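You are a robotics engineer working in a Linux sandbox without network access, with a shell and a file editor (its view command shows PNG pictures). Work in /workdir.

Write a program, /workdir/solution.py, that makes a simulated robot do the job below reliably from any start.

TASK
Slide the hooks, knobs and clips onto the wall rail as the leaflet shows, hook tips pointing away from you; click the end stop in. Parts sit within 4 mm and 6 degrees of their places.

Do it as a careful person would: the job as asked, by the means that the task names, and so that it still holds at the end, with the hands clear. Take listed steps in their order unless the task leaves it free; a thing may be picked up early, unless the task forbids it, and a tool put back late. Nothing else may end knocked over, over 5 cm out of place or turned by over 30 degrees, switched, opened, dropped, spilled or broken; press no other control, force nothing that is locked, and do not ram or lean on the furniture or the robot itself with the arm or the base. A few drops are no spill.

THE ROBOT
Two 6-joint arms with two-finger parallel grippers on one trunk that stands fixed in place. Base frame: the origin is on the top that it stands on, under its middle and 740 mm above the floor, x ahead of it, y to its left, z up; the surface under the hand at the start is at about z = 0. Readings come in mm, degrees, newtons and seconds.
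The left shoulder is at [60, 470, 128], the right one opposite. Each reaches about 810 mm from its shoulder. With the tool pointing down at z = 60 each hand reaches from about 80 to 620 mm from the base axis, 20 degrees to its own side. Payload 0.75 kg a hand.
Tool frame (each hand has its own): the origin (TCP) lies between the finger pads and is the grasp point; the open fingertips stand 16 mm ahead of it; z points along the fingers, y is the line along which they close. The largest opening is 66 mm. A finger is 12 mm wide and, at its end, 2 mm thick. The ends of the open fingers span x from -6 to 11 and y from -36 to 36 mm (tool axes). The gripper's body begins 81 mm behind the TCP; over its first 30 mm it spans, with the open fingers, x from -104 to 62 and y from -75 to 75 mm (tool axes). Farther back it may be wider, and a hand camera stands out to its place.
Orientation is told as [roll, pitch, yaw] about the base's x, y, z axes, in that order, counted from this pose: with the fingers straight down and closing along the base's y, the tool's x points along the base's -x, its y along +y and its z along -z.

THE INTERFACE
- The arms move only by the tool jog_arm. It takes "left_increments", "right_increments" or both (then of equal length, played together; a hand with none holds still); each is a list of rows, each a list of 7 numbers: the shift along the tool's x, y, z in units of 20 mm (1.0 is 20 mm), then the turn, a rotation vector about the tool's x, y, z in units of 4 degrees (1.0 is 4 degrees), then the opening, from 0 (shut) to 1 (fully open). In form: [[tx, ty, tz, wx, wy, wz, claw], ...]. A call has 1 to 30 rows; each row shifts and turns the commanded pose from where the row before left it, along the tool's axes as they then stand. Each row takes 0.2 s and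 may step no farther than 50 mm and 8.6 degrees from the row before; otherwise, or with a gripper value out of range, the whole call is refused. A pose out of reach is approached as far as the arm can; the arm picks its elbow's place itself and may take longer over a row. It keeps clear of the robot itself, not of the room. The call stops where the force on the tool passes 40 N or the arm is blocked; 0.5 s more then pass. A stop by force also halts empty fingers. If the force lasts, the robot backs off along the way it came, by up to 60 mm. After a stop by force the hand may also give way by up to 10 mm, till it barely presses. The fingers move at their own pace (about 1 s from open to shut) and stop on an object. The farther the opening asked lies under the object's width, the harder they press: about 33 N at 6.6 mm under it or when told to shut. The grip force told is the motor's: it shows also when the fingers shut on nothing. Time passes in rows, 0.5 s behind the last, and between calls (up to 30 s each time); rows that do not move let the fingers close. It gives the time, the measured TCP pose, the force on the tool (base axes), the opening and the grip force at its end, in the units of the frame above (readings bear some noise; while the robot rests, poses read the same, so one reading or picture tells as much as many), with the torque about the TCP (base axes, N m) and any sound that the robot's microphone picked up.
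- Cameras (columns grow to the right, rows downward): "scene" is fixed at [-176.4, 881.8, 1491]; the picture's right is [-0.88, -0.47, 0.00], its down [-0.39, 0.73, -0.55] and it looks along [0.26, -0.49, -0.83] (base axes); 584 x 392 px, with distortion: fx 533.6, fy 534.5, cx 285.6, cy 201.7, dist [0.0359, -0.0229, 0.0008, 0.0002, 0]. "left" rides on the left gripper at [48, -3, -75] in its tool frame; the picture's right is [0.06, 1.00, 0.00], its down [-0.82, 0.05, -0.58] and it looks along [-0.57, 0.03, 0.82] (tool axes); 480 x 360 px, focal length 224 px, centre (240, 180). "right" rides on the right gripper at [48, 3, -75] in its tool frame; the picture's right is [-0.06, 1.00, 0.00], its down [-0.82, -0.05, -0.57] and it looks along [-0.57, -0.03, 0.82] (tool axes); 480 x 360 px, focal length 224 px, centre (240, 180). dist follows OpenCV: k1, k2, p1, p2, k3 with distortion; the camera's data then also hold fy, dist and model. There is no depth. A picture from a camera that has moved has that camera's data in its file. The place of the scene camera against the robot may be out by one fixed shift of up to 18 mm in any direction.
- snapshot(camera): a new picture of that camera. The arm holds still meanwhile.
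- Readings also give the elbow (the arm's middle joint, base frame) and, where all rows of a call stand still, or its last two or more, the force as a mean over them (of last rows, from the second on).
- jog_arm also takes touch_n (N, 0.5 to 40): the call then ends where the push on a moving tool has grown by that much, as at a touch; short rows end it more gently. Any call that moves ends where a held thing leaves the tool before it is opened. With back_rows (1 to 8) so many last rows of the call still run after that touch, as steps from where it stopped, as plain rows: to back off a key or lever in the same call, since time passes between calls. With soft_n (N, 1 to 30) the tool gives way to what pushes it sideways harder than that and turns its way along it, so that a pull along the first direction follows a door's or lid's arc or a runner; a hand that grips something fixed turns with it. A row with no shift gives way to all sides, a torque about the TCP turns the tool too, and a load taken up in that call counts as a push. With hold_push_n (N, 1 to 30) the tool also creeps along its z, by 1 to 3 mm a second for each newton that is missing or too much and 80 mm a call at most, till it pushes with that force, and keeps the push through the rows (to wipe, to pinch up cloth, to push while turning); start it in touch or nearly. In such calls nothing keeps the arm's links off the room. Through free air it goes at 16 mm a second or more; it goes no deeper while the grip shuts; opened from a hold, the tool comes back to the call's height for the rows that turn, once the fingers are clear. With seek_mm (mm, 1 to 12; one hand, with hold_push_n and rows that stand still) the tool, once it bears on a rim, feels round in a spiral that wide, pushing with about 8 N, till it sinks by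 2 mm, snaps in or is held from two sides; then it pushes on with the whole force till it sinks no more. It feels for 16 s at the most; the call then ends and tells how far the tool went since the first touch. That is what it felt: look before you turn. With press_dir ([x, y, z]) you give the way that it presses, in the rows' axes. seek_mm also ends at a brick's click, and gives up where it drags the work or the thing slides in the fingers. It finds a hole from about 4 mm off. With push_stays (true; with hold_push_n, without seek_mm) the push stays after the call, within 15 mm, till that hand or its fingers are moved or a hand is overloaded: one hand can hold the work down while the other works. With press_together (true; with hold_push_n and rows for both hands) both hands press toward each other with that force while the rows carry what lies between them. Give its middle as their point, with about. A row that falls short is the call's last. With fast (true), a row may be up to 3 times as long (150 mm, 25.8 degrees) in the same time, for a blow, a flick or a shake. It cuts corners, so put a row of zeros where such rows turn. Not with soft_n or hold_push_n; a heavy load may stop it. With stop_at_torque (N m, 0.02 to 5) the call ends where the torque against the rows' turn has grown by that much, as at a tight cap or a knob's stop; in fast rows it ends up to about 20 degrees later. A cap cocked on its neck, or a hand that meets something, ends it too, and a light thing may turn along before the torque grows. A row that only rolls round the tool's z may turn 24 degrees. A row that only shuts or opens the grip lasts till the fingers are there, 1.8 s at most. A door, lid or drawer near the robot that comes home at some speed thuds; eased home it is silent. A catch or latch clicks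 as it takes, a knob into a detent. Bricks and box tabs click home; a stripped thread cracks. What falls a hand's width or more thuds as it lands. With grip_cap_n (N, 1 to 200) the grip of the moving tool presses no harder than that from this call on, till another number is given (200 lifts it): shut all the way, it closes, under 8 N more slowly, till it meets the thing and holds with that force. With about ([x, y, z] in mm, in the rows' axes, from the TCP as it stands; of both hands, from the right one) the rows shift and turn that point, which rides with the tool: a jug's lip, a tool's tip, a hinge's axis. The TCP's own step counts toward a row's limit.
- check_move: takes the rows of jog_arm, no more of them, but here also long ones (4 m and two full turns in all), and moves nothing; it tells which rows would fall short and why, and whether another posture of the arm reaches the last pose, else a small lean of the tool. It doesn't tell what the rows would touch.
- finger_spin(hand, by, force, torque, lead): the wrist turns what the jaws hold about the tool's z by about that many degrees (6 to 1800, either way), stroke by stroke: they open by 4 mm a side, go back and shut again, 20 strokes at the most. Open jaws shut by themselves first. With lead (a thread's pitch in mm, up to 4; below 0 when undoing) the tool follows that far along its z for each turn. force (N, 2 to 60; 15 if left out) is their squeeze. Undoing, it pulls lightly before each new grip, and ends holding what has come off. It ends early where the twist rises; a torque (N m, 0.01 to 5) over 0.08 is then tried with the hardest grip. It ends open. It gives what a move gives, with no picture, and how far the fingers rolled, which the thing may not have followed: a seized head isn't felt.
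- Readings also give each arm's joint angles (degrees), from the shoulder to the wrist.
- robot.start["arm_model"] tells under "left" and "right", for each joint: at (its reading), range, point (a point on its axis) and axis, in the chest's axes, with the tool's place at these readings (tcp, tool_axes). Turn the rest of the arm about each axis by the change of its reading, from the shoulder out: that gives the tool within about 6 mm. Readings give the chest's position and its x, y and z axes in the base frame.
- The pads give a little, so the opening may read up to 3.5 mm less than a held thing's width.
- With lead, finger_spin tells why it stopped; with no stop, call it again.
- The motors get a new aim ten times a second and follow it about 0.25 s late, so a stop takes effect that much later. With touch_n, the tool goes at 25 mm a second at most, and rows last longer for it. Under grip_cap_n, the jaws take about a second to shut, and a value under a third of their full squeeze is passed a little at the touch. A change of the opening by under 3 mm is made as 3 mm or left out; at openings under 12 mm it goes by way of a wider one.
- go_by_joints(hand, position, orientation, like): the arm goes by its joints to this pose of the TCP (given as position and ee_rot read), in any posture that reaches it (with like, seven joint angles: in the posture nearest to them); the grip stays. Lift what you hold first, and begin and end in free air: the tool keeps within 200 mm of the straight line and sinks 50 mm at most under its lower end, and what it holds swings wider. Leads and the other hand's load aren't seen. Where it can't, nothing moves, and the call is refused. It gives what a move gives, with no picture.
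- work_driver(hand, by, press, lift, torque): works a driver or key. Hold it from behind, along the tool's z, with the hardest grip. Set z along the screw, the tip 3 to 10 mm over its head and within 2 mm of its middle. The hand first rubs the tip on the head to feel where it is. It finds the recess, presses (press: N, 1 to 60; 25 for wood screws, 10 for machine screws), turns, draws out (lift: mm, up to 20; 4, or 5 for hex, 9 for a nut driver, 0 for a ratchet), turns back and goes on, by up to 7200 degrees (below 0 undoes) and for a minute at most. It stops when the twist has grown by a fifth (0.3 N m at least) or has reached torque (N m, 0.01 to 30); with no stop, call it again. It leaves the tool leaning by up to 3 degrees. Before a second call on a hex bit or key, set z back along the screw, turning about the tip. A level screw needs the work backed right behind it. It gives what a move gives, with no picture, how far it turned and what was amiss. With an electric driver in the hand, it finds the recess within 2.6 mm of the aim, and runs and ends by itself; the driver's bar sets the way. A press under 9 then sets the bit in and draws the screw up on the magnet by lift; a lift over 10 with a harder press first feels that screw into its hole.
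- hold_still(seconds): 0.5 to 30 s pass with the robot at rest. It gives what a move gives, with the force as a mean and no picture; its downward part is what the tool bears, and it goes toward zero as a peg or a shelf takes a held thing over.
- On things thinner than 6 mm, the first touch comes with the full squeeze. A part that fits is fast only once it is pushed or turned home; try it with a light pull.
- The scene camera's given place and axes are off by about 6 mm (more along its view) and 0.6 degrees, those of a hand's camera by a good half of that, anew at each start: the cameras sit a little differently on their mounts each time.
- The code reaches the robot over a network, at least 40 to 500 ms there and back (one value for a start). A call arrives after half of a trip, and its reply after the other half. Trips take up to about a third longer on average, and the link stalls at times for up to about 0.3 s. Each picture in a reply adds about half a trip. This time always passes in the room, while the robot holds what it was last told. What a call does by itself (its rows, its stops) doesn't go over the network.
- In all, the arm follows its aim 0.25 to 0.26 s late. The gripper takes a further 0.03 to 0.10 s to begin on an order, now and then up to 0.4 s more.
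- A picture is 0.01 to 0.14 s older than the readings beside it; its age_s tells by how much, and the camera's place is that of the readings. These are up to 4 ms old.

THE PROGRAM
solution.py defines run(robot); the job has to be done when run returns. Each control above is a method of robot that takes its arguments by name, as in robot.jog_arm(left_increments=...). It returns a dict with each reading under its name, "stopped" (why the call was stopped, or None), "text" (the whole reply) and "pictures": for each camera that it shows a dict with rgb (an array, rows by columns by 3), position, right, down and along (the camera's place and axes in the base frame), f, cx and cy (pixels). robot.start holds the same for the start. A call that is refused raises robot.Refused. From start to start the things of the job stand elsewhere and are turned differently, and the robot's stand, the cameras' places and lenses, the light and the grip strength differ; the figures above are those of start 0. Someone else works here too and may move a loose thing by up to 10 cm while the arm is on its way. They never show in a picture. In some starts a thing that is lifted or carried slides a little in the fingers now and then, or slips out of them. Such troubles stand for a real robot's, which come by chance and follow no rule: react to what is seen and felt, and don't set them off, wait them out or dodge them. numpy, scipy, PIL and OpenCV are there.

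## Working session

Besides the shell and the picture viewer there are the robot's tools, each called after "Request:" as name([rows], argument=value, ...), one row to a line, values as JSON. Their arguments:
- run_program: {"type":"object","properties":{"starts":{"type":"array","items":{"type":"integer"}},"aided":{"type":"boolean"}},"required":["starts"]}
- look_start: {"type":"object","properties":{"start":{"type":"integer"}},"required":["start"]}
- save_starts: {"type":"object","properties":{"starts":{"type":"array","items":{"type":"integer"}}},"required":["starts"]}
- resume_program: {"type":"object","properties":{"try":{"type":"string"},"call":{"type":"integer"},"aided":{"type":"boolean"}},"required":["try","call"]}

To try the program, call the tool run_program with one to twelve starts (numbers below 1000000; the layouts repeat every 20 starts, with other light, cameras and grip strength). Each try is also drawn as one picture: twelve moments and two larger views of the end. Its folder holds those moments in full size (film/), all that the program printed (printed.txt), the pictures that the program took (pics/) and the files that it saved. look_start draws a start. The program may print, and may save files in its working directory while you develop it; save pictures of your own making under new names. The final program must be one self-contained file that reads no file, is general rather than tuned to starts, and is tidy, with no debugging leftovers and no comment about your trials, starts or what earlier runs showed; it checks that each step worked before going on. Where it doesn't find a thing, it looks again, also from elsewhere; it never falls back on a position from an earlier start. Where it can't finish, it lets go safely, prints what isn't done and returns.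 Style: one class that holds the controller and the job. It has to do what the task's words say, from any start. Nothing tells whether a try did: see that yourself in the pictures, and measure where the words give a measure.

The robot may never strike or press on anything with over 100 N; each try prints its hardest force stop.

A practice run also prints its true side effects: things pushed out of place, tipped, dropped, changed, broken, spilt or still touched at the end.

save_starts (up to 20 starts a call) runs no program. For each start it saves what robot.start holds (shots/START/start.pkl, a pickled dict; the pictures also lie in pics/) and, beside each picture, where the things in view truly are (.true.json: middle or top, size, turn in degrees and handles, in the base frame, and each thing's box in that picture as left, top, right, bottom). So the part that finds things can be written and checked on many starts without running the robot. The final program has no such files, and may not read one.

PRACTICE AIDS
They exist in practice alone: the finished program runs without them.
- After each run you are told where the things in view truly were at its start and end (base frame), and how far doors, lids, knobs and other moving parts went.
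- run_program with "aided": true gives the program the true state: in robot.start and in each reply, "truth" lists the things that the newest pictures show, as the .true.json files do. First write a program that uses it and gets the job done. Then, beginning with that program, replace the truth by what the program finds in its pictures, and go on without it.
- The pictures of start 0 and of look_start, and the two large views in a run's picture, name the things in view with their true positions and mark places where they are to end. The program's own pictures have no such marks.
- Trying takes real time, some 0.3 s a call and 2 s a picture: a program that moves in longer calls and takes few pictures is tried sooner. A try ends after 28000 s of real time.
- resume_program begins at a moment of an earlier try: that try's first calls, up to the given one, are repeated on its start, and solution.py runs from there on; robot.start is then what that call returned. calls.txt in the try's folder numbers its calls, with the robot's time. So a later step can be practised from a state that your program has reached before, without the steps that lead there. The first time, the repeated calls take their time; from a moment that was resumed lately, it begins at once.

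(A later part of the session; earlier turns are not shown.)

```bash
cd /workdir; sed -n 760,1068p dev/job.py; cat dev/dbg.py
```

```text
                halves.append(hand + abs(other.pose[:2, :2]) @ (WIDTH[other.kind] / 2 + 3, LENGTH[other.kind] / 2))
        middles, halves = np.array(middles), np.array(halves)
        corners = np.vstack([middles + (halves + 2) * (x, y) for x in (-1, 1) for y in (-1, 1)])
        corners = corners[((corners > BOARD_LOW + 20) & (corners < BOARD_HIGH - 20)).all(1)]
        nodes = np.vstack([self.place_of(part)[:2, 3], goal[:2, 3], corners])
        lines = nodes[:, None, None] + np.linspace(0, 1, 60)[:, None] * (nodes[None] - nodes[:, None])[:, :, None]
        blocked = (abs(lines[..., None, :] - middles) < halves).all(-1).any((2, 3))
        _, before = dijkstra(np.where(blocked, 0, norm(nodes[None] - nodes[:, None], axis=2) + 20), indices=1,
                             return_predecessors=True)
        route, node = [], before[0]
        while node > 1:
            route.append(nodes[node])
            node = before[node]
        return route if node == 1 else None

    def stops_to(self, arm, place):
        """The held part's poses on the way to above this place: low where the way is free, else over the top."""
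        start = self.place_of(arm.held)
        route = self.low_route(arm.held, place)
        stops = [start] + [pose((*corner, 0), (0, 0, heading(place))) for corner in route or []]
        stops = [level(stop, CARRY_HEIGHT) for stop in stops]
        if route is None or any(self.posture(arm, self.holding(arm, stop)) is None for stop in stops):
            stops = [level(start, CLEAR_HEIGHT - 8), level(place, CLEAR_HEIGHT - 8)]
        return stops + [level(place, CARRY_HEIGHT)]

    def carry(self, arm, place):
        """Lifts the held part and brings it over this place."""
        self.make_room(arm, place)
        arm.aloft = True
        for stop in self.stops_to(arm, place):
            goal = self.holding(arm, stop)
            self.move(arm, goal, pace=18)
            self.settle(arm, goal, (4, 4, 4))
            self.check_hold(arm)

    def touch_down(self, arm, place):
        arm.aloft = False
        self.nudge(arm, self.holding(arm, pose((0, 0, -3)) @ place), touching=True)

    def set_down(self, arm, place):
        for height in (9, 3):
            self.settle(arm, self.holding(arm, pose((0, 0, height)) @ place), (4, 4, 2))
        self.touch_down(arm, place)
        self.release(arm)
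        self.rise(arm)

    def free_spots(self, part):
        """Places on the board that lie well away from the jig's blocks and the other parts."""
        spots = [pose((x, y, 0)) for x in (-115, -100, -85, 85, 100) for y in range(-150, 500, 15)]
        return [spot for spot in spots if all((abs(other.pose - spot)[:2, 3] > 70).any()
                                              for other in self.parts if other is not part)]

    def free_spot(self, part):
        return min(self.free_spots(part), key=lambda spot: norm((spot - self.place_of(part))[:2, 3]))

    def relay_spot(self, part):
        """A free place that both arms reach well."""
        return min(self.free_spots(part), key=lambda spot: abs(spot[0, 3] + 90) + max(
            norm((self.jig_in_base() @ spot)[:3, 3] - arm.points[1]) - lead
            for arm, lead in ((self.left, 0), (self.right, 30))))

    def rail_place(self, y, height=0):
        return self.rail.pose @ pose((0, y, PLATE_TOP + height))

    def land(self, arm, y, within):
        """Lines the held part up over the rail's landing by sight and sets it down there."""
        arm.aloft = True
        goal = self.holding(arm, self.rail_place(y, 11))
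        self.move(arm, goal, pace=6)
        self.settle(arm, goal, (2, 2, 3))
        for _ in range(4):
            self.check_hold(arm)
            goal = self.holding(arm, self.rail_place(y, 3))
            if (abs(self.tip_error(arm, goal)) < np.multiply(within, 1.3)).all():
                break
            self.settle(arm, goal, within)
        else:
            raise RuntimeError(f"the {arm.held.kind} can't be lined up with the rail")
        self.touch_down(arm, self.rail_place(y))

    def push_along(self, arm, y, pace):
        """Slides the held part along the rail, bearing down a little so that the loose rail stays put."""
        self.move(arm, self.holding(arm, self.rail_place(y, -3)), pace, touching=True)
        self.check_hold(arm)
        return self.on_rail(arm.held)[1]

    def thread(self, arm):
        """Sets the held part on the landing and slides it onto the track."""
        part = arm.held
        touch = TRACK_START - LENGTH[part.kind] / 2
        if not self.on_landing(part):
            self.carry(arm, self.rail_place(touch - 5))
        for _ in range(4):
            if not arm.aloft:
                self.push_along(arm, touch - 8, 4)
            self.land(arm, touch - 4, (.8, 1.5, 1.5))
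            if self.push_along(arm, touch + 8, 3) > touch + 2 and self.push_along(arm, touch + 24, 4) > touch + 14:
                part.threaded = True
                return
        raise RuntimeError(f"the {part.kind} doesn't go onto the track")

    def slide(self, arm, home):
        """Slides the held part toward its home as far as the arm reaches, and lets go."""
        y, end = self.on_rail(arm.held)[1], home
        while end > y and self.posture(arm, self.holding(arm, self.rail_place(end + 8, CLEAR_HEIGHT))) is None:
            end -= 5
        while y < end - (.7 if end == home else 8):
            far = end - y > 20
            before, y = y, self.push_along(arm, min(y + 60, end - 8) if far else end + 6, 8 if far else 3)
            if y < before + .5:
                break
        self.release(arm)
        self.rise(arm)
        self.look(arm)

    def seat_stop(self, arm):
        """Sets the held stop down short of its hole and slides it on. Tells whether its peg has dropped in."""
        self.land(arm, HOLE_Y - 4.5, (.8, 1.5, 1.5))
        for beyond in (0, 2.5, 5):
            self.push_along(arm, HOLE_Y + beyond, 2)
            _, y, z = self.on_rail(arm.held)[:3]
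            if z < PLATE_TOP - 1.6 and abs(y - HOLE_Y) < 2:
                return True
        return False

    def press_stop(self, arm):
        """Presses the held stop down harder and harder. Tells whether it has clicked."""
        for depth in range(9, 46, 3):
            self.move(arm, self.holding(arm, self.rail_place(HOLE_Y, -depth)), pace=3, touching=True)
            if self.heard_click or self.push(arm) > PRESS_LIMIT:
                break
        return self.heard_click

    # ---- The job --------------------------------------------------------------------------------

    def find_jig(self):
        """Registers the right arm on the rail's open end, then the left arm on the rest of the rail."""
        self.first_jig, self.state[:6] = self.jig_in_base(), 0
        self.spread[:6], self.spread[:, :6] = 0, 0
        self.spread[:6, :6] = np.diag(JIG_DOUBT ** 2)
        self.rail.pose = np.eye(4)
        for arm in (self.left, self.right):
            self.park(arm)
        for x, y, z in ((370, -90, 160), (370, -190, 190), (340, -30, 190), (290, -140, 230), (440, -140, 190)):
            self.move(self.right, inv(self.jig_in_base()) @ hand_over((x, y, z), 5))
            if self.register(self.right, True):
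                break
        else:
            raise RuntimeError("the rail isn't found")
        self.survey(self.right)
        for x, y, z in ((0, 240, 130), (-30, 290, 160), (20, 200, 170), (-60, 200, 120)):
            self.travel(self.left, hand_over((x, y, z)))
            if self.register(self.left, False):
                break
        else:
            raise RuntimeError("the left hand doesn't see the rail")
        self.survey(self.left)
        self.jig_found = True

    def survey(self, arm, shift=(0, 0), height=115):
        """Looks over the arm's end of the board from a few places."""
        spots = {"right": ((0, 40), (60, -60), (60, -170), (-60, -170), (-60, -60)),
                 "left": ((-60, 220), (60, 220), (60, 380), (-60, 380))}[arm.name]
        for spot in spots:
            self.look_from(arm, (*np.add(spot, shift), height))

    def look_from(self, arm, position):
        for tilt in TILTS[arm.name]:
            if self.posture(arm, hand_over(position, tilt)) is not None:
                arm.opening = FULL_OPENING
                self.travel(arm, hand_over(position, tilt))
                self.look(arm)
                return

    def loose(self, kind):
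        return [part for part in self.parts if part.kind == kind and not any(part is done for done in self.mounted)]

    def find_parts(self):
        """Looks over the board, from ever new places, for as long as a part is missing."""
        for shift, height in (((0, 0), 115), ((25, 50), 150), ((-25, -40), 180)):
            for arm in (self.right, self.left):
                if Counter(ORDER + ("stop",)) - Counter(part.kind for part in self.parts):
                    self.survey(arm, shift, height)

    def fetch(self, kind, landing):
        """Gets a part of this kind into the right hand, or one step nearer to it. Tells whether it holds one."""
        self.find_parts()
        options = []
        for part in self.loose(kind):
            for arm, place in ((self.right, landing), (self.left, self.relay_spot(part))):
                grip = self.choose_grip(arm, part, [place])
                if grip is not None:
                    cost = norm((part.pose - landing)[:2, 3]) + 1000 * (self.low_route(part, place) is None)
                    options.append((cost, arm, part, grip, place))
                    break
        if not options:
            raise RuntimeError(f"no {kind} is found within reach")
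        _, arm, part, grip, place = min(options, key=lambda option: option[0])
        self.pick(arm, part, grip)
        if arm is self.left:
            self.carry(arm, place)
            self.set_down(arm, place)
            self.look(arm)
        return arm is self.right

    def home(self, index):
        """Where along the rail the leaflet's part of this number belongs."""
        return TRACK_END - sum(LENGTH[kind] for kind in ORDER[:index]) - LENGTH[ORDER[index]] / 2

    def advance(self, kind):
        """One step toward having the next part at its place on the rail. Tells whether it is there."""
        home = self.home(len(self.mounted))
        threaded = [part for part in self.loose(kind) if part.threaded]
        if not threaded:
            if self.fetch(kind, self.rail_place(HOLE_Y)):
                self.thread(self.right)
                self.slide(self.right, home)
            return False
        part = threaded[0]
        if abs(self.on_rail(part)[1] - home) < 2:
            self.mounted.append(part)
            return True
        for arm, place in ((self.left, self.rail_place(home + 8)), (self.right, part.pose @ pose((0, 20, 0)))):
            grip = self.choose_grip(arm, part, [place])
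            if grip is not None:
                self.pick(arm, part, grip)
                self.slide(arm, home)
                return False
        raise RuntimeError(f"the {kind} on the rail is out of reach")

    def click_stop(self):
        """One step toward having the end stop clicked in. Tells whether it is."""
        arm = self.right
        if not self.heard_click and self.fetch("stop", self.rail_place(HOLE_Y)):
            self.carry(arm, self.rail_place(HOLE_Y - 12))
            if not any(self.seat_stop(arm) and self.press_stop(arm) for _ in range(4)):
                raise RuntimeError("the end stop doesn't click in")
            self.release(arm)
            self.rise(arm)
            self.look(arm)
        return self.heard_click

    def inspect(self):
        """Looks along the finished rail and names what isn't at its place."""
        for arm, y in ((self.left, 190), (self.right, 60), (self.right, 0)):
            self.look_from(arm, (0, y, 100))
        places = [(part, self.home(index)) for index, part in enumerate(self.mounted)]
        places += [(stop, HOLE_Y) for stop in self.loose("stop")[:1]]
        faults = [f"the {part.kind} at {y:.0f} mm" for part, y in places
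                  if norm(self.on_rail(part)[:2] - (0, y)) > 4 or abs(self.on_rail(part)[5]) > 6]
        if faults:
            raise RuntimeError("not at its place: " + ", ".join(faults))

    def let_go(self, arm):
        """Puts down what the hand holds, lifts it clear and looks at what lies there."""
        part = arm.held
        if arm.aloft and self.feels_grip(arm):
            place = self.free_spot(part)
            for stop in self.stops_to(arm, place):
                self.move(arm, self.holding(arm, stop), pace=18)
            self.set_down(arm, place)
        elif part:
            self.release(arm)
        if part or self.tip_height(arm) < CLEAR_HEIGHT - 8:
            self.rise(arm)
            self.look(arm)

    def recover(self):
        for arm in (self.left, self.right):
            for _ in range(3):
                try:
                    self.let_go(arm)
                    break
                except (RuntimeError, self.robot.Refused) as trouble:
                    print("While letting go:", trouble)

    def persist(self, step, *arguments):
        """Repeats a step till it tells that it is done, and clears up after each trouble."""
        for _ in range(14):
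            try:
                if not self.jig_found:
                    self.find_jig()
                if step(*arguments):
                    return
            except (RuntimeError, self.robot.Refused) as trouble:
                print("Trying again:", trouble)
                self.recover()
        raise RuntimeError("it went wrong too often")

    def run(self):
        try:
            for kind in ORDER:
                self.persist(self.advance, kind)
            self.persist(self.click_stop)
            self.inspect()
            print("Done: all parts are on the rail and the end stop has clicked in.")
        except (RuntimeError, self.robot.Refused) as trouble:
            rest = ORDER[len(self.mounted):] + ("end stop",) * (not self.heard_click)
            print(f"Not done, as {trouble}. Still to fit: {', '.join(rest) or 'nothing'}.")
            self.recover()
        for arm in (self.left, self.right):
            try:
                self.park(arm)
            except (RuntimeError, self.robot.Refused) as trouble:
                print("Not parked:", trouble)


def run(robot):
    RailJob(robot).run()

# ---------------- development wrapper ----------------
import os, pickle, time
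np.set_printoptions(precision=1, suppress=True, linewidth=220)
class Dbg(RailJob):
    n = 0; calls = 0; depth = 0; V = True
    def log(s, *a): print(f"[{s.calls:4d} {s.reading['clock']:6.1f}]" + '  ' * s.depth, *a)
    def send(s, arm, rows, **k):
        s.calls += (len(rows) + 29) // 30
        try: super().send(arm, rows, **k)
        finally:
            ex = [l for l in s.reading['text'].split('\n') if not l.startswith(('clock', 'left_', 'right_', 'chest')) and 'joints allow' not in l]
            if ex: s.log('TEXT', ex)
    def follow(s, arm, path, touching=False):
        j0, w0 = arm.joints, arm.way
        try: super().follow(arm, path, touching)
        finally:
            with open('joints.log', 'a') as f: f.write(repr([arm.name, int(touching), int(bool(arm.held)), len(path)] + [np.round(x, 3).tolist() for x in (j0, path[-1], arm.aim, arm.joints, arm.way, s.reading[arm.name + '_force'], s.reading[arm.name + '_ft_torque'])]) + '\n')
    def take_picture(s, arm):
        s.calls += 1 + (arm.camera is None); s.n += 1
        return super().take_picture(arm)
    def move(s, arm, goal, *a, **k):
        super().move(arm, goal, *a, **k)
        if s.V: s.log('move', arm.name, transform(goal, FINGERTIP), 'err', -s.tip_error(arm, goal), to_step(inv(goal) @ s.hand(arm))[3:], 'F', s.reading[arm.name + '_force'], 'lag', arm.lag)
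    def nudge(s, arm, goal, *a, **k):
        super().nudge(arm, goal, *a, **k)
        if s.V: s.log(' nudge', transform(goal, FINGERTIP), 'err', -s.tip_error(arm, goal), to_step(inv(goal) @ s.hand(arm))[3:], 'F', s.reading[arm.name + '_force'])
    def save(s, view):
        im = cv2.resize(view.rgb[:, :, ::-1].astype(np.uint8), None, fx=2, fy=2, interpolation=cv2.INTER_CUBIC)
        for t in [s.jig, s.rail, view.fingers] + [p for p in s.parts if p.holder in (None, view.arm)]:
            sh = t.shown
            for pts, nn, i, o in s.visible_outline(view, t):
                for p in project(view, pts): cv2.circle(im, tuple(int(v) for v in np.round(p * 2 + .5)), 1, (0, 255, 0) if t.match > .5 else (255, 0, 255), -1)
            t.shown = sh
        cv2.imwrite(f'v{s.n:03d}.jpg', im[::-1, ::-1], [1, 85])
    def look(s, arm):
        before = list(s.parts); h0 = s.hand(arm); t0 = time.process_time()
        try: v = super().look(arm)
        except RuntimeError: s.log('LOOK FAILED', s.n, s.rail.match, s.rail.tried); raise
        dt = time.process_time() - t0; s.save(v)
        s.log(f'LOOK {s.n} {arm.name} {dt:.2f}s shift', to_step(inv(h0) @ s.hand(arm)), f'jig {s.jig.match:.2f} rail {s.rail.match:.2f}/{s.rail.tried}', to_step(s.rail.pose)[[0, 1, 5]], f'fing {v.fingers.match:.2f}',
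              *[f'| {p.kind} {p.match:.2f}/{p.shown:.2f} {to_step(s.place_of(p))[[0,1,5]]}' for p in s.parts if p.match and not p.holder and s.V and norm((p.pose - s.hand(arm))[:2, 3]) < 60])
        if arm.held: s.log(f'     held {arm.held.kind} {arm.held.match:.2f} rail-rel', s.on_rail(arm.held), 'tips in part', transform(inv(arm.held.pose), FINGERTIP), 'op', s.reading[arm.name + '_opening'])
        for p in before:
            if not s.knows(p): s.log('     LOST', p.kind, to_step(p.pose), f'{p.match:.2f}/{p.shown:.2f}')
        for p in s.parts:
            if not any(p is b for b in before): s.log('     NEW', p.kind, to_step(p.pose), f'{p.match:.2f}/{p.shown:.2f}')
        return v
    def register(s, arm, f):
        r = super().register(arm, f); s.log('register', arm.name, r, f'jig {s.jig.match:.2f}', to_step(s.jig_in_base()), s.state[arm.offsets], s.state[arm.mount]); return r
def _wrap(name):
    def f(s, *a, **k):
        s.log(name.upper(), *[getattr(x, 'name', getattr(x, 'kind', x if isinstance(x, (str, int, float)) else '')) for x in a]); s.depth += 1
        try: return getattr(super(Dbg, s), name)(*a, **k)
        finally: s.depth -= 1
    setattr(Dbg, name, f)
for _n in 'advance pick carry set_down thread land slide release survey park let_go click_stop seat_stop find_jig press_stop inspect'.split():
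    if hasattr(RailJob, _n): _wrap(_n)
def run(robot):
    Dbg(robot).run()
```

```bash
cd /workdir; ls runs/015_start0 | head -20; grep -n "LOOK\|ADVANCE\|SLIDE\|THREAD\|CLICK\|SEAT\|PRESS\|Trying\|TEXT" runs/015_start0/printed.txt | cut -c1-170 | sed -n 1,330p | awk 'NR>100' | cut -d: -f2- | cut -c1-140
```

```text
calls.txt
film
film.png
joints.log
pics
printed.txt
solution.py
v002.jpg
v003.jpg
v004.jpg
v005.jpg
v006.jpg
v008.jpg
v009.jpg
v010.jpg
v011.jpg
v012.jpg
v013.jpg
v014.jpg
v015.jpg
[ 235  250.1]     LOOK 87 right 0.10s shift [ 0.1  0.2  0.1 -0.  -0.   0. ] jig 0.66 rail 0.89/113 [-0.3  0.6 -0.1] fing 0.00
[ 235  250.1]   SLIDE right 241.0
[ 237  253.0]     LOOK 88 right 0.12s shift [ 0.6  0.6 -0.2  0.  -0.1  0.1] jig 0.77 rail 0.94/81 [0.  0.6 0. ] fing 0.00
[ 239  255.3]     LOOK 89 right 0.14s shift [-0.2  0.   0.1 -0.  -0.   0. ] jig 0.87 rail 0.95/73 [0.2 0.6 0.1] fing 0.00
[ 243  259.5]     LOOK 90 right 0.15s shift [ 0.1 -0.3 -1.2 -0.  -0.   0.1] jig 0.64 rail 0.99/70 [0.2 0.6 0.1] fing 0.99 | knob 0.99/1.00 [
[ 243  259.5] ADVANCE knob
[ 246  266.1]     LOOK 91 left 0.15s shift [ 0.2 -0.2  1.  -0.4 -0.1  0.2] jig 0.57 rail 1.00/88 [-0.   0.6  0. ] fing 1.00 | knob 0.74/1.00
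[ 249  268.4]     LOOK 92 left 0.17s shift [-0.1 -0.3 -0.6  0.   0.  -0. ] jig 0.58 rail 0.98/92 [-0.2  0.6  0. ] fing 1.00 | knob 0.90/1.00
[ 252  270.9]     LOOK 93 left 0.15s shift [-0.1  0.2 -0.   0.1  0.   0.1] jig 0.52 rail 1.00/97 [-0.4  0.6  0. ] fing 0.93 | knob 0.92/1.00
[ 254  272.4]     LOOK 94 left 0.14s shift [-0.2 -0.  -0.1  0.1 -0.   0. ] jig 0.52 rail 1.00/98 [-0.4  0.6  0. ] fing 0.86 | knob 0.94/1.00
[ 257  274.9]     LOOK 95 left 0.11s shift [ 0.2 -0.1 -0.4  0.1  0.   0. ] jig 0.65 rail 0.95/100 [-0.3  0.6  0. ] fing 0.00
[ 257  274.9]   SLIDE left 241.0
[ 259  277.5]     LOOK 96 left 0.13s shift [-0.2 -1.4 -0.4 -0.2  0.2 -0.3] jig 0.49 rail 0.95/74 [-0.4  0.6  0.1] fing 0.00
[ 261  280.0]     LOOK 97 left 0.14s shift [-0.1 -0.4 -0.2  0.1 -0.  -0.1] jig 0.69 rail 0.98/58 [-0.3  0.5  0.1] fing 0.00 | hook 0.88/0.79
[ 263  282.0]     LOOK 98 left 0.14s shift [ 0.6 -0.9  0.9 -0.5 -0.2  0.1] jig 0.83 rail 0.92/63 [-0.4  0.6  0.1] fing 0.00 | hook 0.76/0.72
[ 265  283.8]     LOOK 99 left 0.14s shift [ 1.5 -0.7  0.5 -0.2 -0.2  0.2] jig 0.66 rail 0.87/63 [-0.6  0.6  0.1] fing 0.00 | hook 0.81/0.69
[ 269  288.1]     LOOK 100 left 0.19s shift [-1.   0.6 -2.   1.2  0.5 -0.2] jig 0.73 rail 0.98/47 [-0.5  0.4  0.1] fing 1.00 | hook 0.82/0.9
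[ 269  288.1] ADVANCE knob
[ 269  288.1] ADVANCE hook
[ 272  293.3]     LOOK 101 right 0.10s shift [ 0.4 -2.4  0.2  0.5 -0.2 -0.4] jig 0.61 rail 0.69/85 [0.1 0.5 0.2] fing 0.99 | hook 0.89/1.00 
[ 274  294.9]     LOOK 102 right 0.11s shift [-0.2 -0.1  0.1  0.  -0.1 -0. ] jig 0.59 rail 0.69/77 [0.6 0.5 0.3] fing 1.00 | hook 0.89/1.00 
[ 276  296.5]     LOOK 103 right 0.13s shift [-0.3 -0.   0.3 -0.1 -0.1  0. ] jig 0.66 rail 0.70/63 [0.4 0.5 0.2] fing 1.00 | hook 0.95/0.98 
[ 278  298.0]     LOOK 104 right 0.13s shift [-0.2  0.3  0.1 -0.1 -0.  -0. ] jig 0.68 rail 0.69/61 [0.2 0.5 0.2] fing 0.93 | hook 0.96/0.99 
[ 281  300.6]     LOOK 105 right 0.11s shift [-0.2  0.3  0.1 -0.1 -0.1 -0. ] jig 0.66 rail 0.50/32 [0.2 0.5 0.2] fing 0.00
[ 281  300.6]   THREAD right
[ 283  302.0]       LOOK 106 right 0.11s shift [-0.3  0.3  0.3  0.   0.1 -0. ] jig 0.68 rail 0.66/32 [0.3 0.5 0.2] fing 0.00
[ 285  304.7]       LOOK 107 right 0.14s shift [ 0.3 -0.7  0.4 -0.   0.1 -0. ] jig 0.50 rail 0.94/86 [-0.1  1.3  0.1] fing 0.00
[ 288  307.0]       LOOK 108 right 0.12s shift [-0.2  0.2 -0.4 -0.  -0.1 -0. ] jig 0.52 rail 0.91/106 [-0.3  1.3  0. ] fing 0.00
[ 297  314.6]       LOOK 109 right 0.10s shift [-0.2 -0.  -0.1 -0.   0.   0. ] jig 0.51 rail 0.93/112 [-0.1  1.4  0. ] fing 0.00
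[ 302  318.5]       LOOK 110 right 0.12s shift [-0.5 -0.2  0.3 -0.   0.  -0. ] jig 0.57 rail 0.91/114 [-0.1  1.3  0.1] fing 0.00
[ 305  321.1]     LOOK 111 right 0.11s shift [-1.2  0.3  0.4  0.1  0.1 -0. ] jig 0.67 rail 0.94/125 [-0.1  1.3  0. ] fing 0.00
[ 307  323.2]     LOOK 112 right 0.12s shift [-0.2 -0.2 -0.1 -0.1  0.   0. ] jig 0.63 rail 0.92/124 [-0.1  1.2  0. ] fing 0.00
[ 307  323.2]   SLIDE right 209.0
[ 309  326.1]     LOOK 113 right 0.14s shift [ 0.5  0.2 -0.4 -0.1 -0.1  0. ] jig 0.58 rail 1.00/85 [ 0.   1.2 -0. ] fing 0.00
[ 311  328.3]     LOOK 114 right 0.14s shift [-0.4  0.3 -0.2 -0.  -0.  -0. ] jig 0.64 rail 0.97/78 [0.3 1.2 0. ] fing 0.00
[ 315  332.5]     LOOK 115 right 0.16s shift [ 1.   0.3 -1.2 -0.   0.   0.2] jig 0.63 rail 0.95/66 [-0.3  1.2 -0. ] fing 1.00 | hook 0.97/1.
[ 315  332.5] ADVANCE hook
[ 318  339.1]     LOOK 116 left 0.17s shift [ 1.5 -0.8 -0.4 -0.1  0.   0. ] jig 0.55 rail 0.99/78 [-0.4  1.2 -0. ] fing 1.00 | hook 0.99/1.0
[ 320  340.5]     LOOK 117 left 0.18s shift [-0.2 -0.1  0.5 -0.  -0.  -0. ] jig 0.53 rail 0.99/82 [-0.6  1.2 -0.1] fing 1.00 | hook 0.99/1.0
[ 322  342.2]     LOOK 118 left 0.16s shift [-0.5  0.2  1.   0.1 -0.   0.1] jig 0.53 rail 0.99/86 [-0.6  1.2 -0.1] fing 0.92 | hook 0.82/1.0
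[ 326  345.5]     LOOK 119 left 0.15s shift [-0.2 -0.  -0.   0.  -0.1  0. ] jig 0.54 rail 0.99/85 [-0.6  1.2 -0.1] fing 0.82 | hook 0.83/1.0
[ 329  348.0]     LOOK 120 left 0.12s shift [-0.2  0.2 -0.2  0.   0.   0.1] jig 0.66 rail 0.99/83 [-0.6  1.1 -0.1] fing 0.00
[ 329  348.0]   SLIDE left 209.0
[ 331  350.7]     LOOK 121 left 0.13s shift [-0.2  0.3  0.1  0.1 -0.   0.1] jig 0.53 rail 0.94/50 [-0.5  1.1 -0.1] fing 0.00 | knob 0.94/0.9
[ 333  352.3]     LOOK 122 left 0.16s shift [-0.2 -0.1 -0.5  0.1  0.1 -0.1] jig 0.45 rail 0.94/51 [-0.4  1.1 -0.1] fing 0.00 | knob 0.49/0.7
[ 335  354.6]     LOOK 123 left 0.17s shift [-0.4 -0.5  1.1 -0.7 -0.3  0.2] jig 0.46 rail 0.93/56 [-1.1  1.1 -0.1] fing 0.00 | hook 0.83/0.6
[ 337  356.3]     LOOK 124 left 0.15s shift [-0.1  0.   1.1 -0.  -0.2 -0. ] jig 0.56 rail 0.70/54 [-1.3  1.1 -0.1] fing 0.00 | knob 0.61/0.6
[ 339  357.9]     LOOK 125 left 0.16s shift [-0.2 -0.3 -0.  -0.1  0.4  0.1] jig 0.45 rail 0.49/55 [-1.   1.1 -0.2] fing 0.00 | knob 0.45/0.7
[ 343  362.2]     LOOK 126 left 0.19s shift [-0.3  0.4 -3.6  1.3  0.3 -0.1] jig 0.62 rail 0.98/42 [-0.5  1.1 -0.1] fing 1.00 | hook 0.85/0.7
[ 343  362.2] ADVANCE hook
[ 343  362.2] ADVANCE clip
[ 345  364.9]     LOOK 127 left 0.16s shift [-0.6 -2.2  0.3 -0.   0.1  0. ] jig 1.00 rail 0.00/0 [-0.5  1.1 -0.1] fing 0.96 | clip 0.95/1.00
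[ 347  366.3]     LOOK 128 left 0.16s shift [ 0.1 -0.3  0.4  0.  -0.  -0.1] jig 1.00 rail 0.00/0 [-0.5  1.1 -0.1] fing 0.98 | clip 0.93/1.00
[ 349  368.0]     LOOK 129 left 0.15s shift [-0.1 -0.5  0.3 -0.  -0.  -0. ] jig 1.00 rail 0.00/0 [-0.5  1.1 -0.1] fing 0.89 | clip 0.91/1.00
[ 351  369.4]     LOOK 130 left 0.15s shift [-0.1 -0.5  0.2 -0.   0.  -0. ] jig 1.00 rail 0.00/0 [-0.5  1.1 -0.1] fing 0.71 | clip 0.89/1.00
[ 354  372.0]     LOOK 131 left 0.15s shift [ 0.3 -0.  -0.1 -0.   0.  -0. ] jig 1.00 rail 0.00/0 [-0.5  1.1 -0.1] fing 0.00
[ 356  373.5]     LOOK 132 left 0.13s shift [ 0.1  0.1  0.2 -0.   0.   0. ] jig 1.00 rail 0.00/0 [-0.5  1.1 -0.1] fing 0.00
[ 358  376.1]     LOOK 133 left 0.13s shift [-0.1  1.8  0.1 -0.  -0.2  0.2] jig 0.60 rail 0.82/55 [-0.5  0.1 -0.2] fing 0.00
[ 360  377.4]     LOOK 134 left 0.13s shift [-0.4  0.7  0.  -0.2 -0.1 -0. ] jig 0.70 rail 0.82/57 [-0.5  0.1 -0.2] fing 0.00
Trying again: the clip isn't gripped across its base
[ 365  385.2]   LOOK 135 left 0.14s shift [ 0.3  1.6 -0.2  0.4 -0.1 -0.1] jig 0.85 rail 0.81/81 [ 0.2  0.1 -0.1] fing 1.00 | clip 0.89/1.00 
[ 365  385.2] ADVANCE clip
[ 368  391.8]     LOOK 136 right 0.17s shift [-0.7 -0.1  0.4 -0.1 -0.1 -0.2] jig 0.81 rail 0.96/140 [ 0.2  0.1 -0.2] fing 0.99 | clip 0.89/1
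[ 371  394.1]     LOOK 137 right 0.17s shift [-0.3 -0.2 -0.3  0.  -0.   0. ] jig 0.87 rail 1.00/88 [ 0.1  0.1 -0.2] fing 0.97 | clip 0.87/1.
[ 373  395.8]     LOOK 138 right 0.17s shift [-0.1  0.5  0.7 -0.   0.   0. ] jig 0.97 rail 1.00/62 [ 0.1  0.1 -0.2] fing 0.96 | clip 0.96/1.
[ 375  397.3]     LOOK 139 right 0.16s shift [-0.3  0.2  0.2 -0.1  0.1  0. ] jig 0.92 rail 0.84/45 [ 0.1  0.1 -0.1] fing 0.81 | clip 0.95/1.
[ 379  400.7]     LOOK 140 right 0.13s shift [ 0.  -0.1  0.1 -0.  -0.  -0. ] jig 0.94 rail 0.78/32 [ 0.   0.1 -0.1] fing 0.00
[ 379  400.7]   THREAD right
[ 381  402.4]       LOOK 141 right 0.13s shift [-0.5 -0.4 -0.5 -0.   0.   0. ] jig 0.98 rail 0.98/60 [-0.   0.1 -0.1] fing 0.00
[ 383  404.2]       LOOK 142 right 0.16s shift [ 0.1 -0.6  0.2 -0.1 -0.   0.1] jig 0.86 rail 0.77/128 [-0.1  0.1 -0.1] fing 0.00
[ 385  406.1]       LOOK 143 right 0.14s shift [ 0.3 -0.5  0.7 -0.  -0.1 -0. ] jig 0.61 rail 0.31/36 [ 0.1  0.5 -0.1] fing 0.00
[ 387  407.3]       LOOK 144 right 0.13s shift [ 0.4 -0.2  0.1 -0.  -0.1 -0.1] jig 0.54 rail 0.88/52 [ 0.3  0.7 -0.1] fing 0.00
[ 389  408.8]       LOOK 145 right 0.12s shift [-0.2 -0.  -0.1  0.1  0.   0. ] jig 0.50 rail 0.87/55 [ 0.3  0.8 -0.1] fing 0.00
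[ 392  411.5]     LOOK 146 right 0.15s shift [-0.6  0.2  0.1  0.1  0.  -0. ] jig 0.58 rail 0.88/82 [ 0.3  0.7 -0.1] fing 0.00
[ 394  413.4]     LOOK 147 right 0.13s shift [-1.1 -0.2 -0.2 -0.1  0.  -0. ] jig 0.67 rail 0.91/95 [ 0.4  0.6 -0.1] fing 0.00
[ 394  413.4]   SLIDE right 171.0
[ 396  416.2]     LOOK 148 right 0.16s shift [ 0.2  0.9 -0.2  0.  -0.2  0. ] jig 0.67 rail 0.96/54 [ 0.6  0.6 -0. ] fing 0.00
[ 398  418.5]     LOOK 149 right 0.16s shift [-0.4 -0.   0.1 -0.   0.  -0.1] jig 0.74 rail 0.96/51 [0.9 0.6 0. ] fing 0.00
[ 402  422.7]     LOOK 150 right 0.17s shift [ 0.9  0.3 -1.1 -0.1  0.   0.3] jig 0.55 rail 0.96/27 [0.6 0.6 0. ] fing 1.00 | clip 0.90/1.00 
[ 402  422.7] ADVANCE clip
[ 405  429.3]     LOOK 151 left 0.19s shift [ 1.6 -1.5 -0.1 -0.3  0.   0. ] jig 0.53 rail 0.96/49 [0.4 0.6 0. ] fing 1.00 | clip 0.80/1.00 [
[ 407  430.8]     LOOK 152 left 0.16s shift [-0.2  0.3  0.4  0.  -0.   0. ] jig 0.54 rail 1.00/49 [ 0.2  0.6 -0. ] fing 1.00 | clip 0.81/1.0
[ 409  432.4]     LOOK 153 left 0.16s shift [-0.6  0.3  1.3  0.  -0.   0. ] jig 0.54 rail 0.98/52 [ 0.1  0.6 -0. ] fing 0.92 | clip 0.92/1.0
[ 411  434.0]     LOOK 154 left 0.14s shift [-0.2 -0.2  0.4  0.  -0.1  0.1] jig 0.49 rail 1.00/58 [0.1 0.6 0. ] fing 0.86 | clip 0.82/1.00 [
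[ 414  436.8]     LOOK 155 left 0.13s shift [-0.3 -0.1 -0.2 -0.   0.  -0.1] jig 0.62 rail 0.95/62 [0.1 0.6 0. ] fing 0.00
[ 414  436.8]   SLIDE left 171.0
[ 416  439.0]     LOOK 156 left 0.17s shift [ 0.  -0.4  0.  -0.1 -0.  -0.1] jig 0.72 rail 0.98/51 [0.  0.6 0. ] fing 0.00 | hook 0.71/0.60 [
[ 418  441.3]     LOOK 157 left 0.15s shift [ 0.3 -0.9  0.6 -0.5 -0.1 -0.2] jig 0.61 rail 0.72/58 [-0.2  0.6  0.1] fing 0.00 | hook 0.65/0.6
[ 420  443.0]     LOOK 158 left 0.16s shift [ 0.2 -0.3  1.   0.  -0.2 -0.1] jig 0.52 rail 0.53/49 [-0.1  0.6  0.1] fing 0.00 | hook 0.76/0.6
[ 424  447.2]     LOOK 159 left 0.19s shift [ 0.1  0.6 -2.7  0.8  0.4  0. ] jig 0.58 rail 0.97/35 [-0.3  0.6  0.1] fing 1.00 | hook 0.98/0.7
[ 424  447.2] ADVANCE clip
[ 424  447.2] ADVANCE hook
[ 427  452.2]     LOOK 160 right 0.25s shift [-0.  -2.7  0.2  0.4  0.1 -0.3] jig 0.69 rail 0.67/45 [-0.5  0.6  0.1] fing 0.85 | hook 0.95/1.
[ 429  453.8]     LOOK 161 right 0.26s shift [ 0.1  0.2  0.4 -0.1 -0.  -0. ] jig 0.66 rail 0.64/44 [-0.6  0.7  0. ] fing 0.83 | hook 0.95/1.
[ 431  455.6]     LOOK 162 right 0.14s shift [-0.4 -0.   0.7  0.  -0.1  0. ] jig 0.80 rail 0.60/43 [-0.7  0.7 -0. ] fing 0.88 | hook 0.98/1.
[ 433  457.0]     LOOK 163 right 0.13s shift [-0.  -0.1  0.  -0.  -0.1 -0.1] jig 0.76 rail 0.60/42 [-0.7  0.7 -0. ] fing 0.91 | hook 0.98/1.
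[ 436  459.6]     LOOK 164 right 0.12s shift [-0.4 -0.1  0.4  0.   0.  -0. ] jig 0.64 rail 0.55/40 [-0.7  0.7 -0. ] fing 0.00
[ 436  459.6]   THREAD right
[ 438  461.0]       LOOK 165 right 0.14s shift [-0.2 -0.3 -0.5  0.1  0.   0.1] jig 0.73 rail 0.60/43 [-0.8  0.7 -0. ] fing 0.00
[ 440  464.3]       LOOK 166 right 0.14s shift [-0.8  0.6  0.5 -0.  -0.1 -0. ] jig 0.51 rail 0.82/74 [-0.7  1.5 -0. ] fing 0.00
[ 442  465.5]       LOOK 167 right 0.13s shift [-0.4  0.3  0.2 -0.  -0.1  0.1] jig 0.58 rail 0.80/94 [-0.7  1.5 -0.1] fing 0.00
[ 444  466.7]       LOOK 168 right 0.13s shift [ 0.   0.4  0.4 -0.  -0.   0. ] jig 0.59 rail 0.88/91 [-0.7  1.5 -0.1] fing 0.00
[ 447  469.5]     LOOK 169 right 0.12s shift [-1.2  0.2  0.   0.1  0.1 -0. ] jig 0.86 rail 0.90/101 [-0.6  1.4 -0.1] fing 0.00
[ 449  471.4]     LOOK 170 right 0.14s shift [-0.2 -0.1  0.1 -0.1  0.  -0. ] jig 0.74 rail 0.89/104 [-0.4  1.3 -0. ] fing 0.00
[ 449  471.4]   SLIDE right 133.0
[ 451  473.9]     LOOK 171 right 0.15s shift [ 0.1  0.5  0.1 -0.1 -0.1 -0. ] jig 0.76 rail 0.98/59 [-0.2  1.3 -0. ] fing 0.00 | clip 0.95/0.
[ 453  476.2]     LOOK 172 right 0.14s shift [-0.1  0.3 -0.1  0.  -0.   0.1] jig 0.91 rail 0.96/52 [ 0.1  1.3 -0. ] fing 0.00 | clip 0.94/0.
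[ 457  480.4]     LOOK 173 right 0.21s shift [ 0.8 -0.3 -1.1  0.  -0.2  0.1] jig 0.62 rail 0.92/26 [ 0.3  1.3 -0. ] fing 0.99 | hook 0.97/1.
[ 457  480.4] ADVANCE hook
[ 461  488.1]     LOOK 174 left 0.19s shift [ 0.4 -0.2  0.3 -0.2 -0.2  0.3] jig 0.57 rail 1.00/35 [ 0.1  1.3 -0. ] fing 1.00 | hook 0.99/1.0
[ 463  489.6]     LOOK 175 left 0.20s shift [-0.2 -0.1  0.7  0.1 -0.  -0. ] jig 0.64 rail 1.00/39 [-0.   1.3 -0. ] fing 1.00 | hook 0.86/1.0
[ 465  491.4]     LOOK 176 left 0.20s shift [-0.5  0.2  0.8  0.1 -0.   0. ] jig 0.57 rail 0.98/46 [-0.1  1.3 -0. ] fing 0.92 | hook 0.79/1.0
[ 467  493.1]     LOOK 177 left 0.17s shift [-0.3  0.1  1.1  0.  -0.   0.2] jig 0.65 rail 0.98/54 [-0.1  1.3 -0. ] fing 0.82 | hook 0.86/1.0
[ 470  495.6]     LOOK 178 left 0.15s shift [-0.1  0.  -0.3  0.1 -0.   0. ] jig 0.88 rail 0.95/57 [-0.1  1.3 -0. ] fing 0.00 | clip 0.75/0.8
[ 470  495.6]   SLIDE left 133.0
[ 472  497.9]     LOOK 179 left 0.16s shift [ 0.6 -1.9  0.4 -0.2 -0.1 -0.3] jig 0.67 rail 0.93/59 [ 0.1  1.3 -0. ] fing 0.00 | clip 0.75/0.7
[ 474  499.6]     LOOK 180 left 0.14s shift [-0.2 -1.3  2.5 -0.4 -0.4 -0.1] jig 0.48 rail 0.43/75 [ 0.7  1.3 -0. ] fing 0.00 | clip 0.76/0.7
[ 478  503.8]     LOOK 181 left 0.21s shift [ 0.8  1.  -3.5  0.6  0.6  0.3] jig 0.48 rail 0.65/89 [0.4 1.2 0.1] fing 1.00 | hook 0.91/1.00 [
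[ 478  503.8] ADVANCE hook
[ 478  503.8] ADVANCE knob
[ 481  509.0]     LOOK 182 right 0.11s shift [ 1.9 -1.9  1.   0.2  0.  -0.3] jig 0.61 rail 0.54/67 [0.5 1.3 0.1] fing 0.99 | knob 0.92/1.00 
[ 484  511.6]     LOOK 183 right 0.12s shift [-0.1  0.  -0.9 -0.   0.   0.2] jig 0.63 rail 0.54/72 [0.7 1.4 0.2] fing 0.98 | knob 0.98/1.00 
[ 487  514.4]     LOOK 184 right 0.13s shift [-0.4 -0.3 -0.4 -0.  -0.   0. ] jig 0.70 rail 0.46/59 [0.7 1.4 0.2] fing 1.00 | knob 0.90/1.00 
[ 489  515.8]     LOOK 185 right 0.14s shift [-0.2 -0.3 -0.2  0.   0.1  0. ] jig 0.69 rail 0.53/60 [0.8 1.4 0.2] fing 0.99 | knob 0.95/1.00 
[ 492  518.8]     LOOK 186 right 0.13s shift [-0.6  0.1  0.2 -0.  -0.1  0.1] jig 0.71 rail 0.59/32 [0.8 1.4 0.1] fing 0.00
[ 492  518.8]   THREAD right
[ 494  520.3]       LOOK 187 right 0.13s shift [-0.7 -0.7 -0.   0.1 -0.1  0.1] jig 0.72 rail 0.65/37 [0.9 1.5 0.2] fing 0.00
[ 496  523.8]       LOOK 188 right 0.16s shift [-1.  -0.1 -0.3  0.1  0.  -0.1] jig 0.52 rail 0.51/65 [0.8 2.1 0.2] fing 0.00
[ 498  525.1]       LOOK 189 right 0.14s shift [ 0.5  0.2 -0.3  0.1 -0.1 -0. ] jig 0.55 rail 0.79/63 [0.7 2.6 0.2] fing 0.00
[ 500  526.4]       LOOK 190 right 0.15s shift [-0.3  0.2  0.3 -0.2 -0.   0.1] jig 0.64 rail 0.92/62 [0.7 2.7 0.2] fing 0.00
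[ 503  529.2]     LOOK 191 right 0.13s shift [-1.4  0.4  0.2  0.1  0.1  0.1] jig 0.68 rail 0.79/84 [0.7 2.6 0.2] fing 0.00
[ 505  531.0]     LOOK 192 right 0.13s shift [-0.1  0.1 -0.4 -0.  -0.  -0. ] jig 0.62 rail 0.77/92 [0.6 2.5 0.2] fing 0.00
[ 505  531.0]   SLIDE right 101.0
[ 507  533.0]     LOOK 193 right 0.15s shift [ 0.   0.8 -0.1 -0.1 -0.   0.1] jig 0.67 rail 0.82/60 [0.4 2.4 0.1] fing 0.00 | hook 0.90/0.62 
[ 509  535.3]     LOOK 194 right 0.15s shift [ 0.1  0.4 -0.  -0.  -0.1  0. ] jig 0.69 rail 0.84/62 [0.2 2.4 0.1] fing 0.00 | hook 0.73/0.55 
[ 511  537.0]     LOOK 195 right 0.13s shift [ 0.4  0.7 -0.4  0.  -0.1  0. ] jig 0.64 rail 0.83/54 [0.  2.4 0.1] fing 0.00 | hook 0.76/0.56 
[ 515  541.3]     LOOK 196 right 0.19s shift [ 1.6 -0.1 -0.6 -0.3  0.   0.2] jig 0.66 rail 0.93/30 [-0.2  2.4  0.1] fing 0.99 | hook 0.93/0.
[ 515  541.3] ADVANCE knob
[ 515  541.3] ADVANCE hook
[ 517  543.6]     LOOK 197 left 0.12s shift [ 1.1 -2.1  0.1  0.7  0.7 -0. ] jig 1.00 rail 0.00/0 [-0.2  2.4  0.1] fing 0.97 | hook 0.93/1.00
[ 519  545.0]     LOOK 198 left 0.12s shift [-0.1 -0.3  0.1  0.  -0.   0.1] jig 1.00 rail 0.00/0 [-0.2  2.4  0.1] fing 0.95 | hook 0.97/1.00
[ 521  546.7]     LOOK 199 left 0.10s shift [ 0.2 -0.3 -0.1  0.  -0.  -0. ] jig 1.00 rail 0.00/0 [-0.2  2.4  0.1] fing 0.87 | hook 0.99/1.00
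[ 523  548.1]     LOOK 200 left 0.09s shift [ 0.1  0.3  0.5  0.  -0.  -0. ] jig 0.92 rail 0.00/0 [-0.2  2.4  0.1] fing 0.84 | hook 0.95/1.00
[ 527  551.4]     LOOK 201 left 0.08s shift [-0.5 -0.3  0.1 -0.  -0.1  0. ] jig 1.00 rail 0.00/0 [-0.2  2.4  0.1] fing 0.00
[ 530  555.9]     LOOK 202 left 0.10s shift [-0.7  0.3 -0.6  0.  -0.1 -0. ] jig 0.86 rail 0.00/0 [-0.2  2.4  0.1] fing 0.00
[ 532  559.1]     LOOK 203 left 0.12s shift [-0.7  1.3 -0.2 -0.1  0.1  0. ] jig 0.36 rail 0.74/66 [-0.3  2.6 -0. ] fing 0.00
[ 535  564.0]     LOOK 204 left 0.09s shift [-1.4  1.2 -0.  -0.1 -0.3 -0. ] jig 1.00 rail 1.00/40 [-0.2  2.6 -0. ] fing 0.00
[ 542  570.8]   LOOK 205 left 0.14s shift [0.9 0.2 0.1 0.2 0.1 0.1] jig 0.90 rail 0.79/68 [-0.2  2.5  0.1] fing 0.96 | hook 0.93/1.00 [-99.3
[ 542  570.8] ADVANCE hook
[ 545  577.5]     LOOK 206 right 0.17s shift [-2.8 -0.7  0.2 -0.3 -0.1 -0.2] jig 0.85 rail 1.00/80 [-0.3  2.5  0.1] fing 0.81 | hook 0.96/1.
[ 547  578.9]     LOOK 207 right 0.16s shift [-0.3  0.1  0.3 -0.  -0.1 -0. ] jig 0.89 rail 1.00/52 [-0.4  2.5  0.1] fing 0.89 | hook 0.93/1.
[ 550  581.6]     LOOK 208 right 0.16s shift [-0.3  0.2 -0.5 -0.1  0.1 -0. ] jig 0.88 rail 1.00/51 [-0.3  2.5  0.1] fing 0.94 | hook 1.00/0.
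[ 553  584.1]     LOOK 209 right 0.15s shift [-0.6 -0.1 -0.1 -0.1 -0.1  0. ] jig 0.85 rail 0.84/56 [-0.2  2.4  0.1] fing 0.95 | hook 0.97/1.
[ 556  586.7]     LOOK 210 right 0.12s shift [-0.3  0.2  0.  -0.  -0.  -0. ] jig 0.89 rail 0.93/29 [-0.2  2.4  0.1] fing 0.00
[ 556  586.7]   THREAD right
[ 559  589.0]       LOOK 211 right 0.12s shift [-0.5 -0.3 -0.1  0.1  0.  -0. ] jig 0.93 rail 1.00/55 [-0.2  2.4  0.1] fing 0.00
[ 561  590.9]       LOOK 212 right 0.18s shift [ 0.5 -0.1 -0.2  0.1  0.1 -0.1] jig 0.83 rail 0.78/113 [-0.3  2.6  0.1] fing 0.00
[ 563  592.8]       LOOK 213 right 0.17s shift [ 1.1  0.2  0.1  0.1 -0.   0. ] jig 0.45 rail 0.73/52 [-0.4  3.1  0.1] fing 0.00
[ 565  594.3]       LOOK 214 right 0.18s shift [-1.   0.7  0.2  0.2 -0.1 -0.1] jig 0.51 rail 0.77/73 [-0.3  3.3  0.1] fing 0.00
[ 567  595.6]       LOOK 215 right 0.14s shift [-0.1  0.1 -0.   0.  -0.  -0. ] jig 0.51 rail 0.87/71 [-0.4  3.3  0.1] fing 0.00
[ 570  598.4]     LOOK 216 right 0.14s shift [-1.1  0.3  0.2  0.1  0.1 -0. ] jig 0.62 rail 0.91/77 [-0.4  3.2  0.1] fing 0.00 | knob 0.89/0.
[ 572  600.4]     LOOK 217 right 0.15s shift [-0.4  0.2 -0.  -0.  -0.1  0.1] jig 0.61 rail 0.83/84 [-0.6  3.2  0.1] fing 0.00 | knob 0.90/0.
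[ 572  600.4]   SLIDE right 69.0
[ 574  602.7]     LOOK 218 right 0.16s shift [ 2.1  1.5 -0.3 -0.1  0.1  0.1] jig 0.56 rail 0.87/60 [-0.9  3.2  0.1] fing 0.00 | hook 0.68/0.
[ 578  607.0]     LOOK 219 right 0.20s shift [-0.6  0.3  0.1 -0.1 -0.   0.1] jig 0.55 rail 0.76/21 [-1.3  3.2  0. ] fing 0.99 | hook 0.93/0.
[ 578  607.0] ADVANCE hook
[ 578  607.0] CLICK_STOP
[ 580  609.6]     LOOK 220 right 0.16s shift [ 2.1 -2.7 -0.7  0.4  0.  -0.4] jig 0.63 rail 0.31/32 [-1.3  3.2  0.1] fing 0.88 | stop 0.89/1.
[ 582  611.1]     LOOK 221 right 0.15s shift [-0.3  0.   0.7  0.  -0.1 -0.1] jig 0.85 rail 0.62/16 [-1.5  3.2  0.1] fing 0.91 | stop 0.88/1.
[ 584  612.8]     LOOK 222 right 0.12s shift [-0.6 -0.4  0.2  0.   0.  -0.1] jig 0.88 rail 0.90/10 [-1.6  3.2  0. ] fing 0.97 | stop 0.97/1.
[ 586  614.2]     LOOK 223 right 0.11s shift [-0.4  0.1  0.3 -0.1  0.2  0.2] jig 0.93 rail 0.83/12 [-1.8  3.2  0. ] fing 0.75 | stop 0.98/1.
[ 589  617.4]     LOOK 224 right 0.09s shift [-0.4 -0.2  0.1 -0.1  0.   0. ] jig 1.00 rail 0.00/0 [-1.8  3.2  0. ] fing 0.00
[ 591  618.8]     LOOK 225 right 0.09s shift [-0.7  0.1 -0.6 -0.1 -0.1  0. ] jig 0.86 rail 0.00/0 [-1.8  3.2  0. ] fing 0.00
[ 593  621.7]     LOOK 226 right 0.14s shift [-1.7  3.3  0.7 -0.3  0.1  0.1] jig 0.15 rail 0.00/1 [-1.8  3.2  0. ] fing 0.00 | hook 0.96/0.9
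[ 593  621.7]   SEAT_STOP right
[ 595  623.1]       LOOK 227 right 0.14s shift [-0.4  0.2  0.2 -0.1  0.   0.1] jig 0.06 rail 0.03/30 [-1.7  3.2  0. ] fing 0.00 | hook 0.95/
[ 597  624.4]       LOOK 228 right 0.14s shift [-0.3  0.1  0.5 -0.1  0.   0.1] jig 0.06 rail 0.00/30 [-1.7  3.2  0. ] fing 0.00 | hook 0.88/
[ 600  626.9]     LOOK 229 right 0.12s shift [ 0.   0.1 -0.1 -0.3 -0.  -0.3] jig 0.00 rail 0.05/39 [-1.9  3.2  0. ] fing 0.00 | hook 0.89/0.
[ 602  628.3]     LOOK 230 right 0.12s shift [ 2.3  0.2 -0.2  0.   0.  -0.1] jig 0.04 rail 0.40/35 [-1.9  3.8  0. ] fing 0.00 | hook 0.88/0.
[ 602  628.3]   PRESS_STOP right
[ 606  634.3]     TEXT ['heard: snap']
[ 610  638.2]   LOOK 231 right 0.23s shift [-0.5  0.4  0.1  0.7 -0.3  0.6] jig 0.34 rail 0.00/5 [-1.9  3.8  0. ] fing 1.00 | stop 0.72/1.00 
[ 613  643.9]   LOOK 232 left 0.20s shift [ 2.5  2.2  1.3  0.1 -0.   0.2] jig 0.44 rail 0.06/35 [-2.   3.7  0.1] fing 1.00 | hook 0.95/0.56 
[ 616  649.7]   LOOK 233 right 0.23s shift [-1.1  0.2  0.2 -0.  -0.1 -0.1] jig 0.52 rail 0.00/14 [-2.   3.7  0.1] fing 0.99 | knob 0.90/0.86
[ 618  651.5]   LOOK 234 right 0.25s shift [ 0.2 -0.3  0.2 -0.2  0.1 -0.2] jig 0.43 rail 0.18/17 [-2.1  4.2  0.1] fing 0.98 | stop 0.79/1.00
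```

```bash
cd /workdir; ls runs/015_start0 | grep -v "^v" ; ls runs/015_start0/film
```

```text
calls.txt
film
film.png
joints.log
pics
printed.txt
solution.py
00_0s.png
01_36s.png
02_59s.png
03_93s.png
04_120s.png
05_169s.png
06_213s.png
07_295s.png
08_365s.png
09_502s.png
10_589s.png
11_655s.png
```

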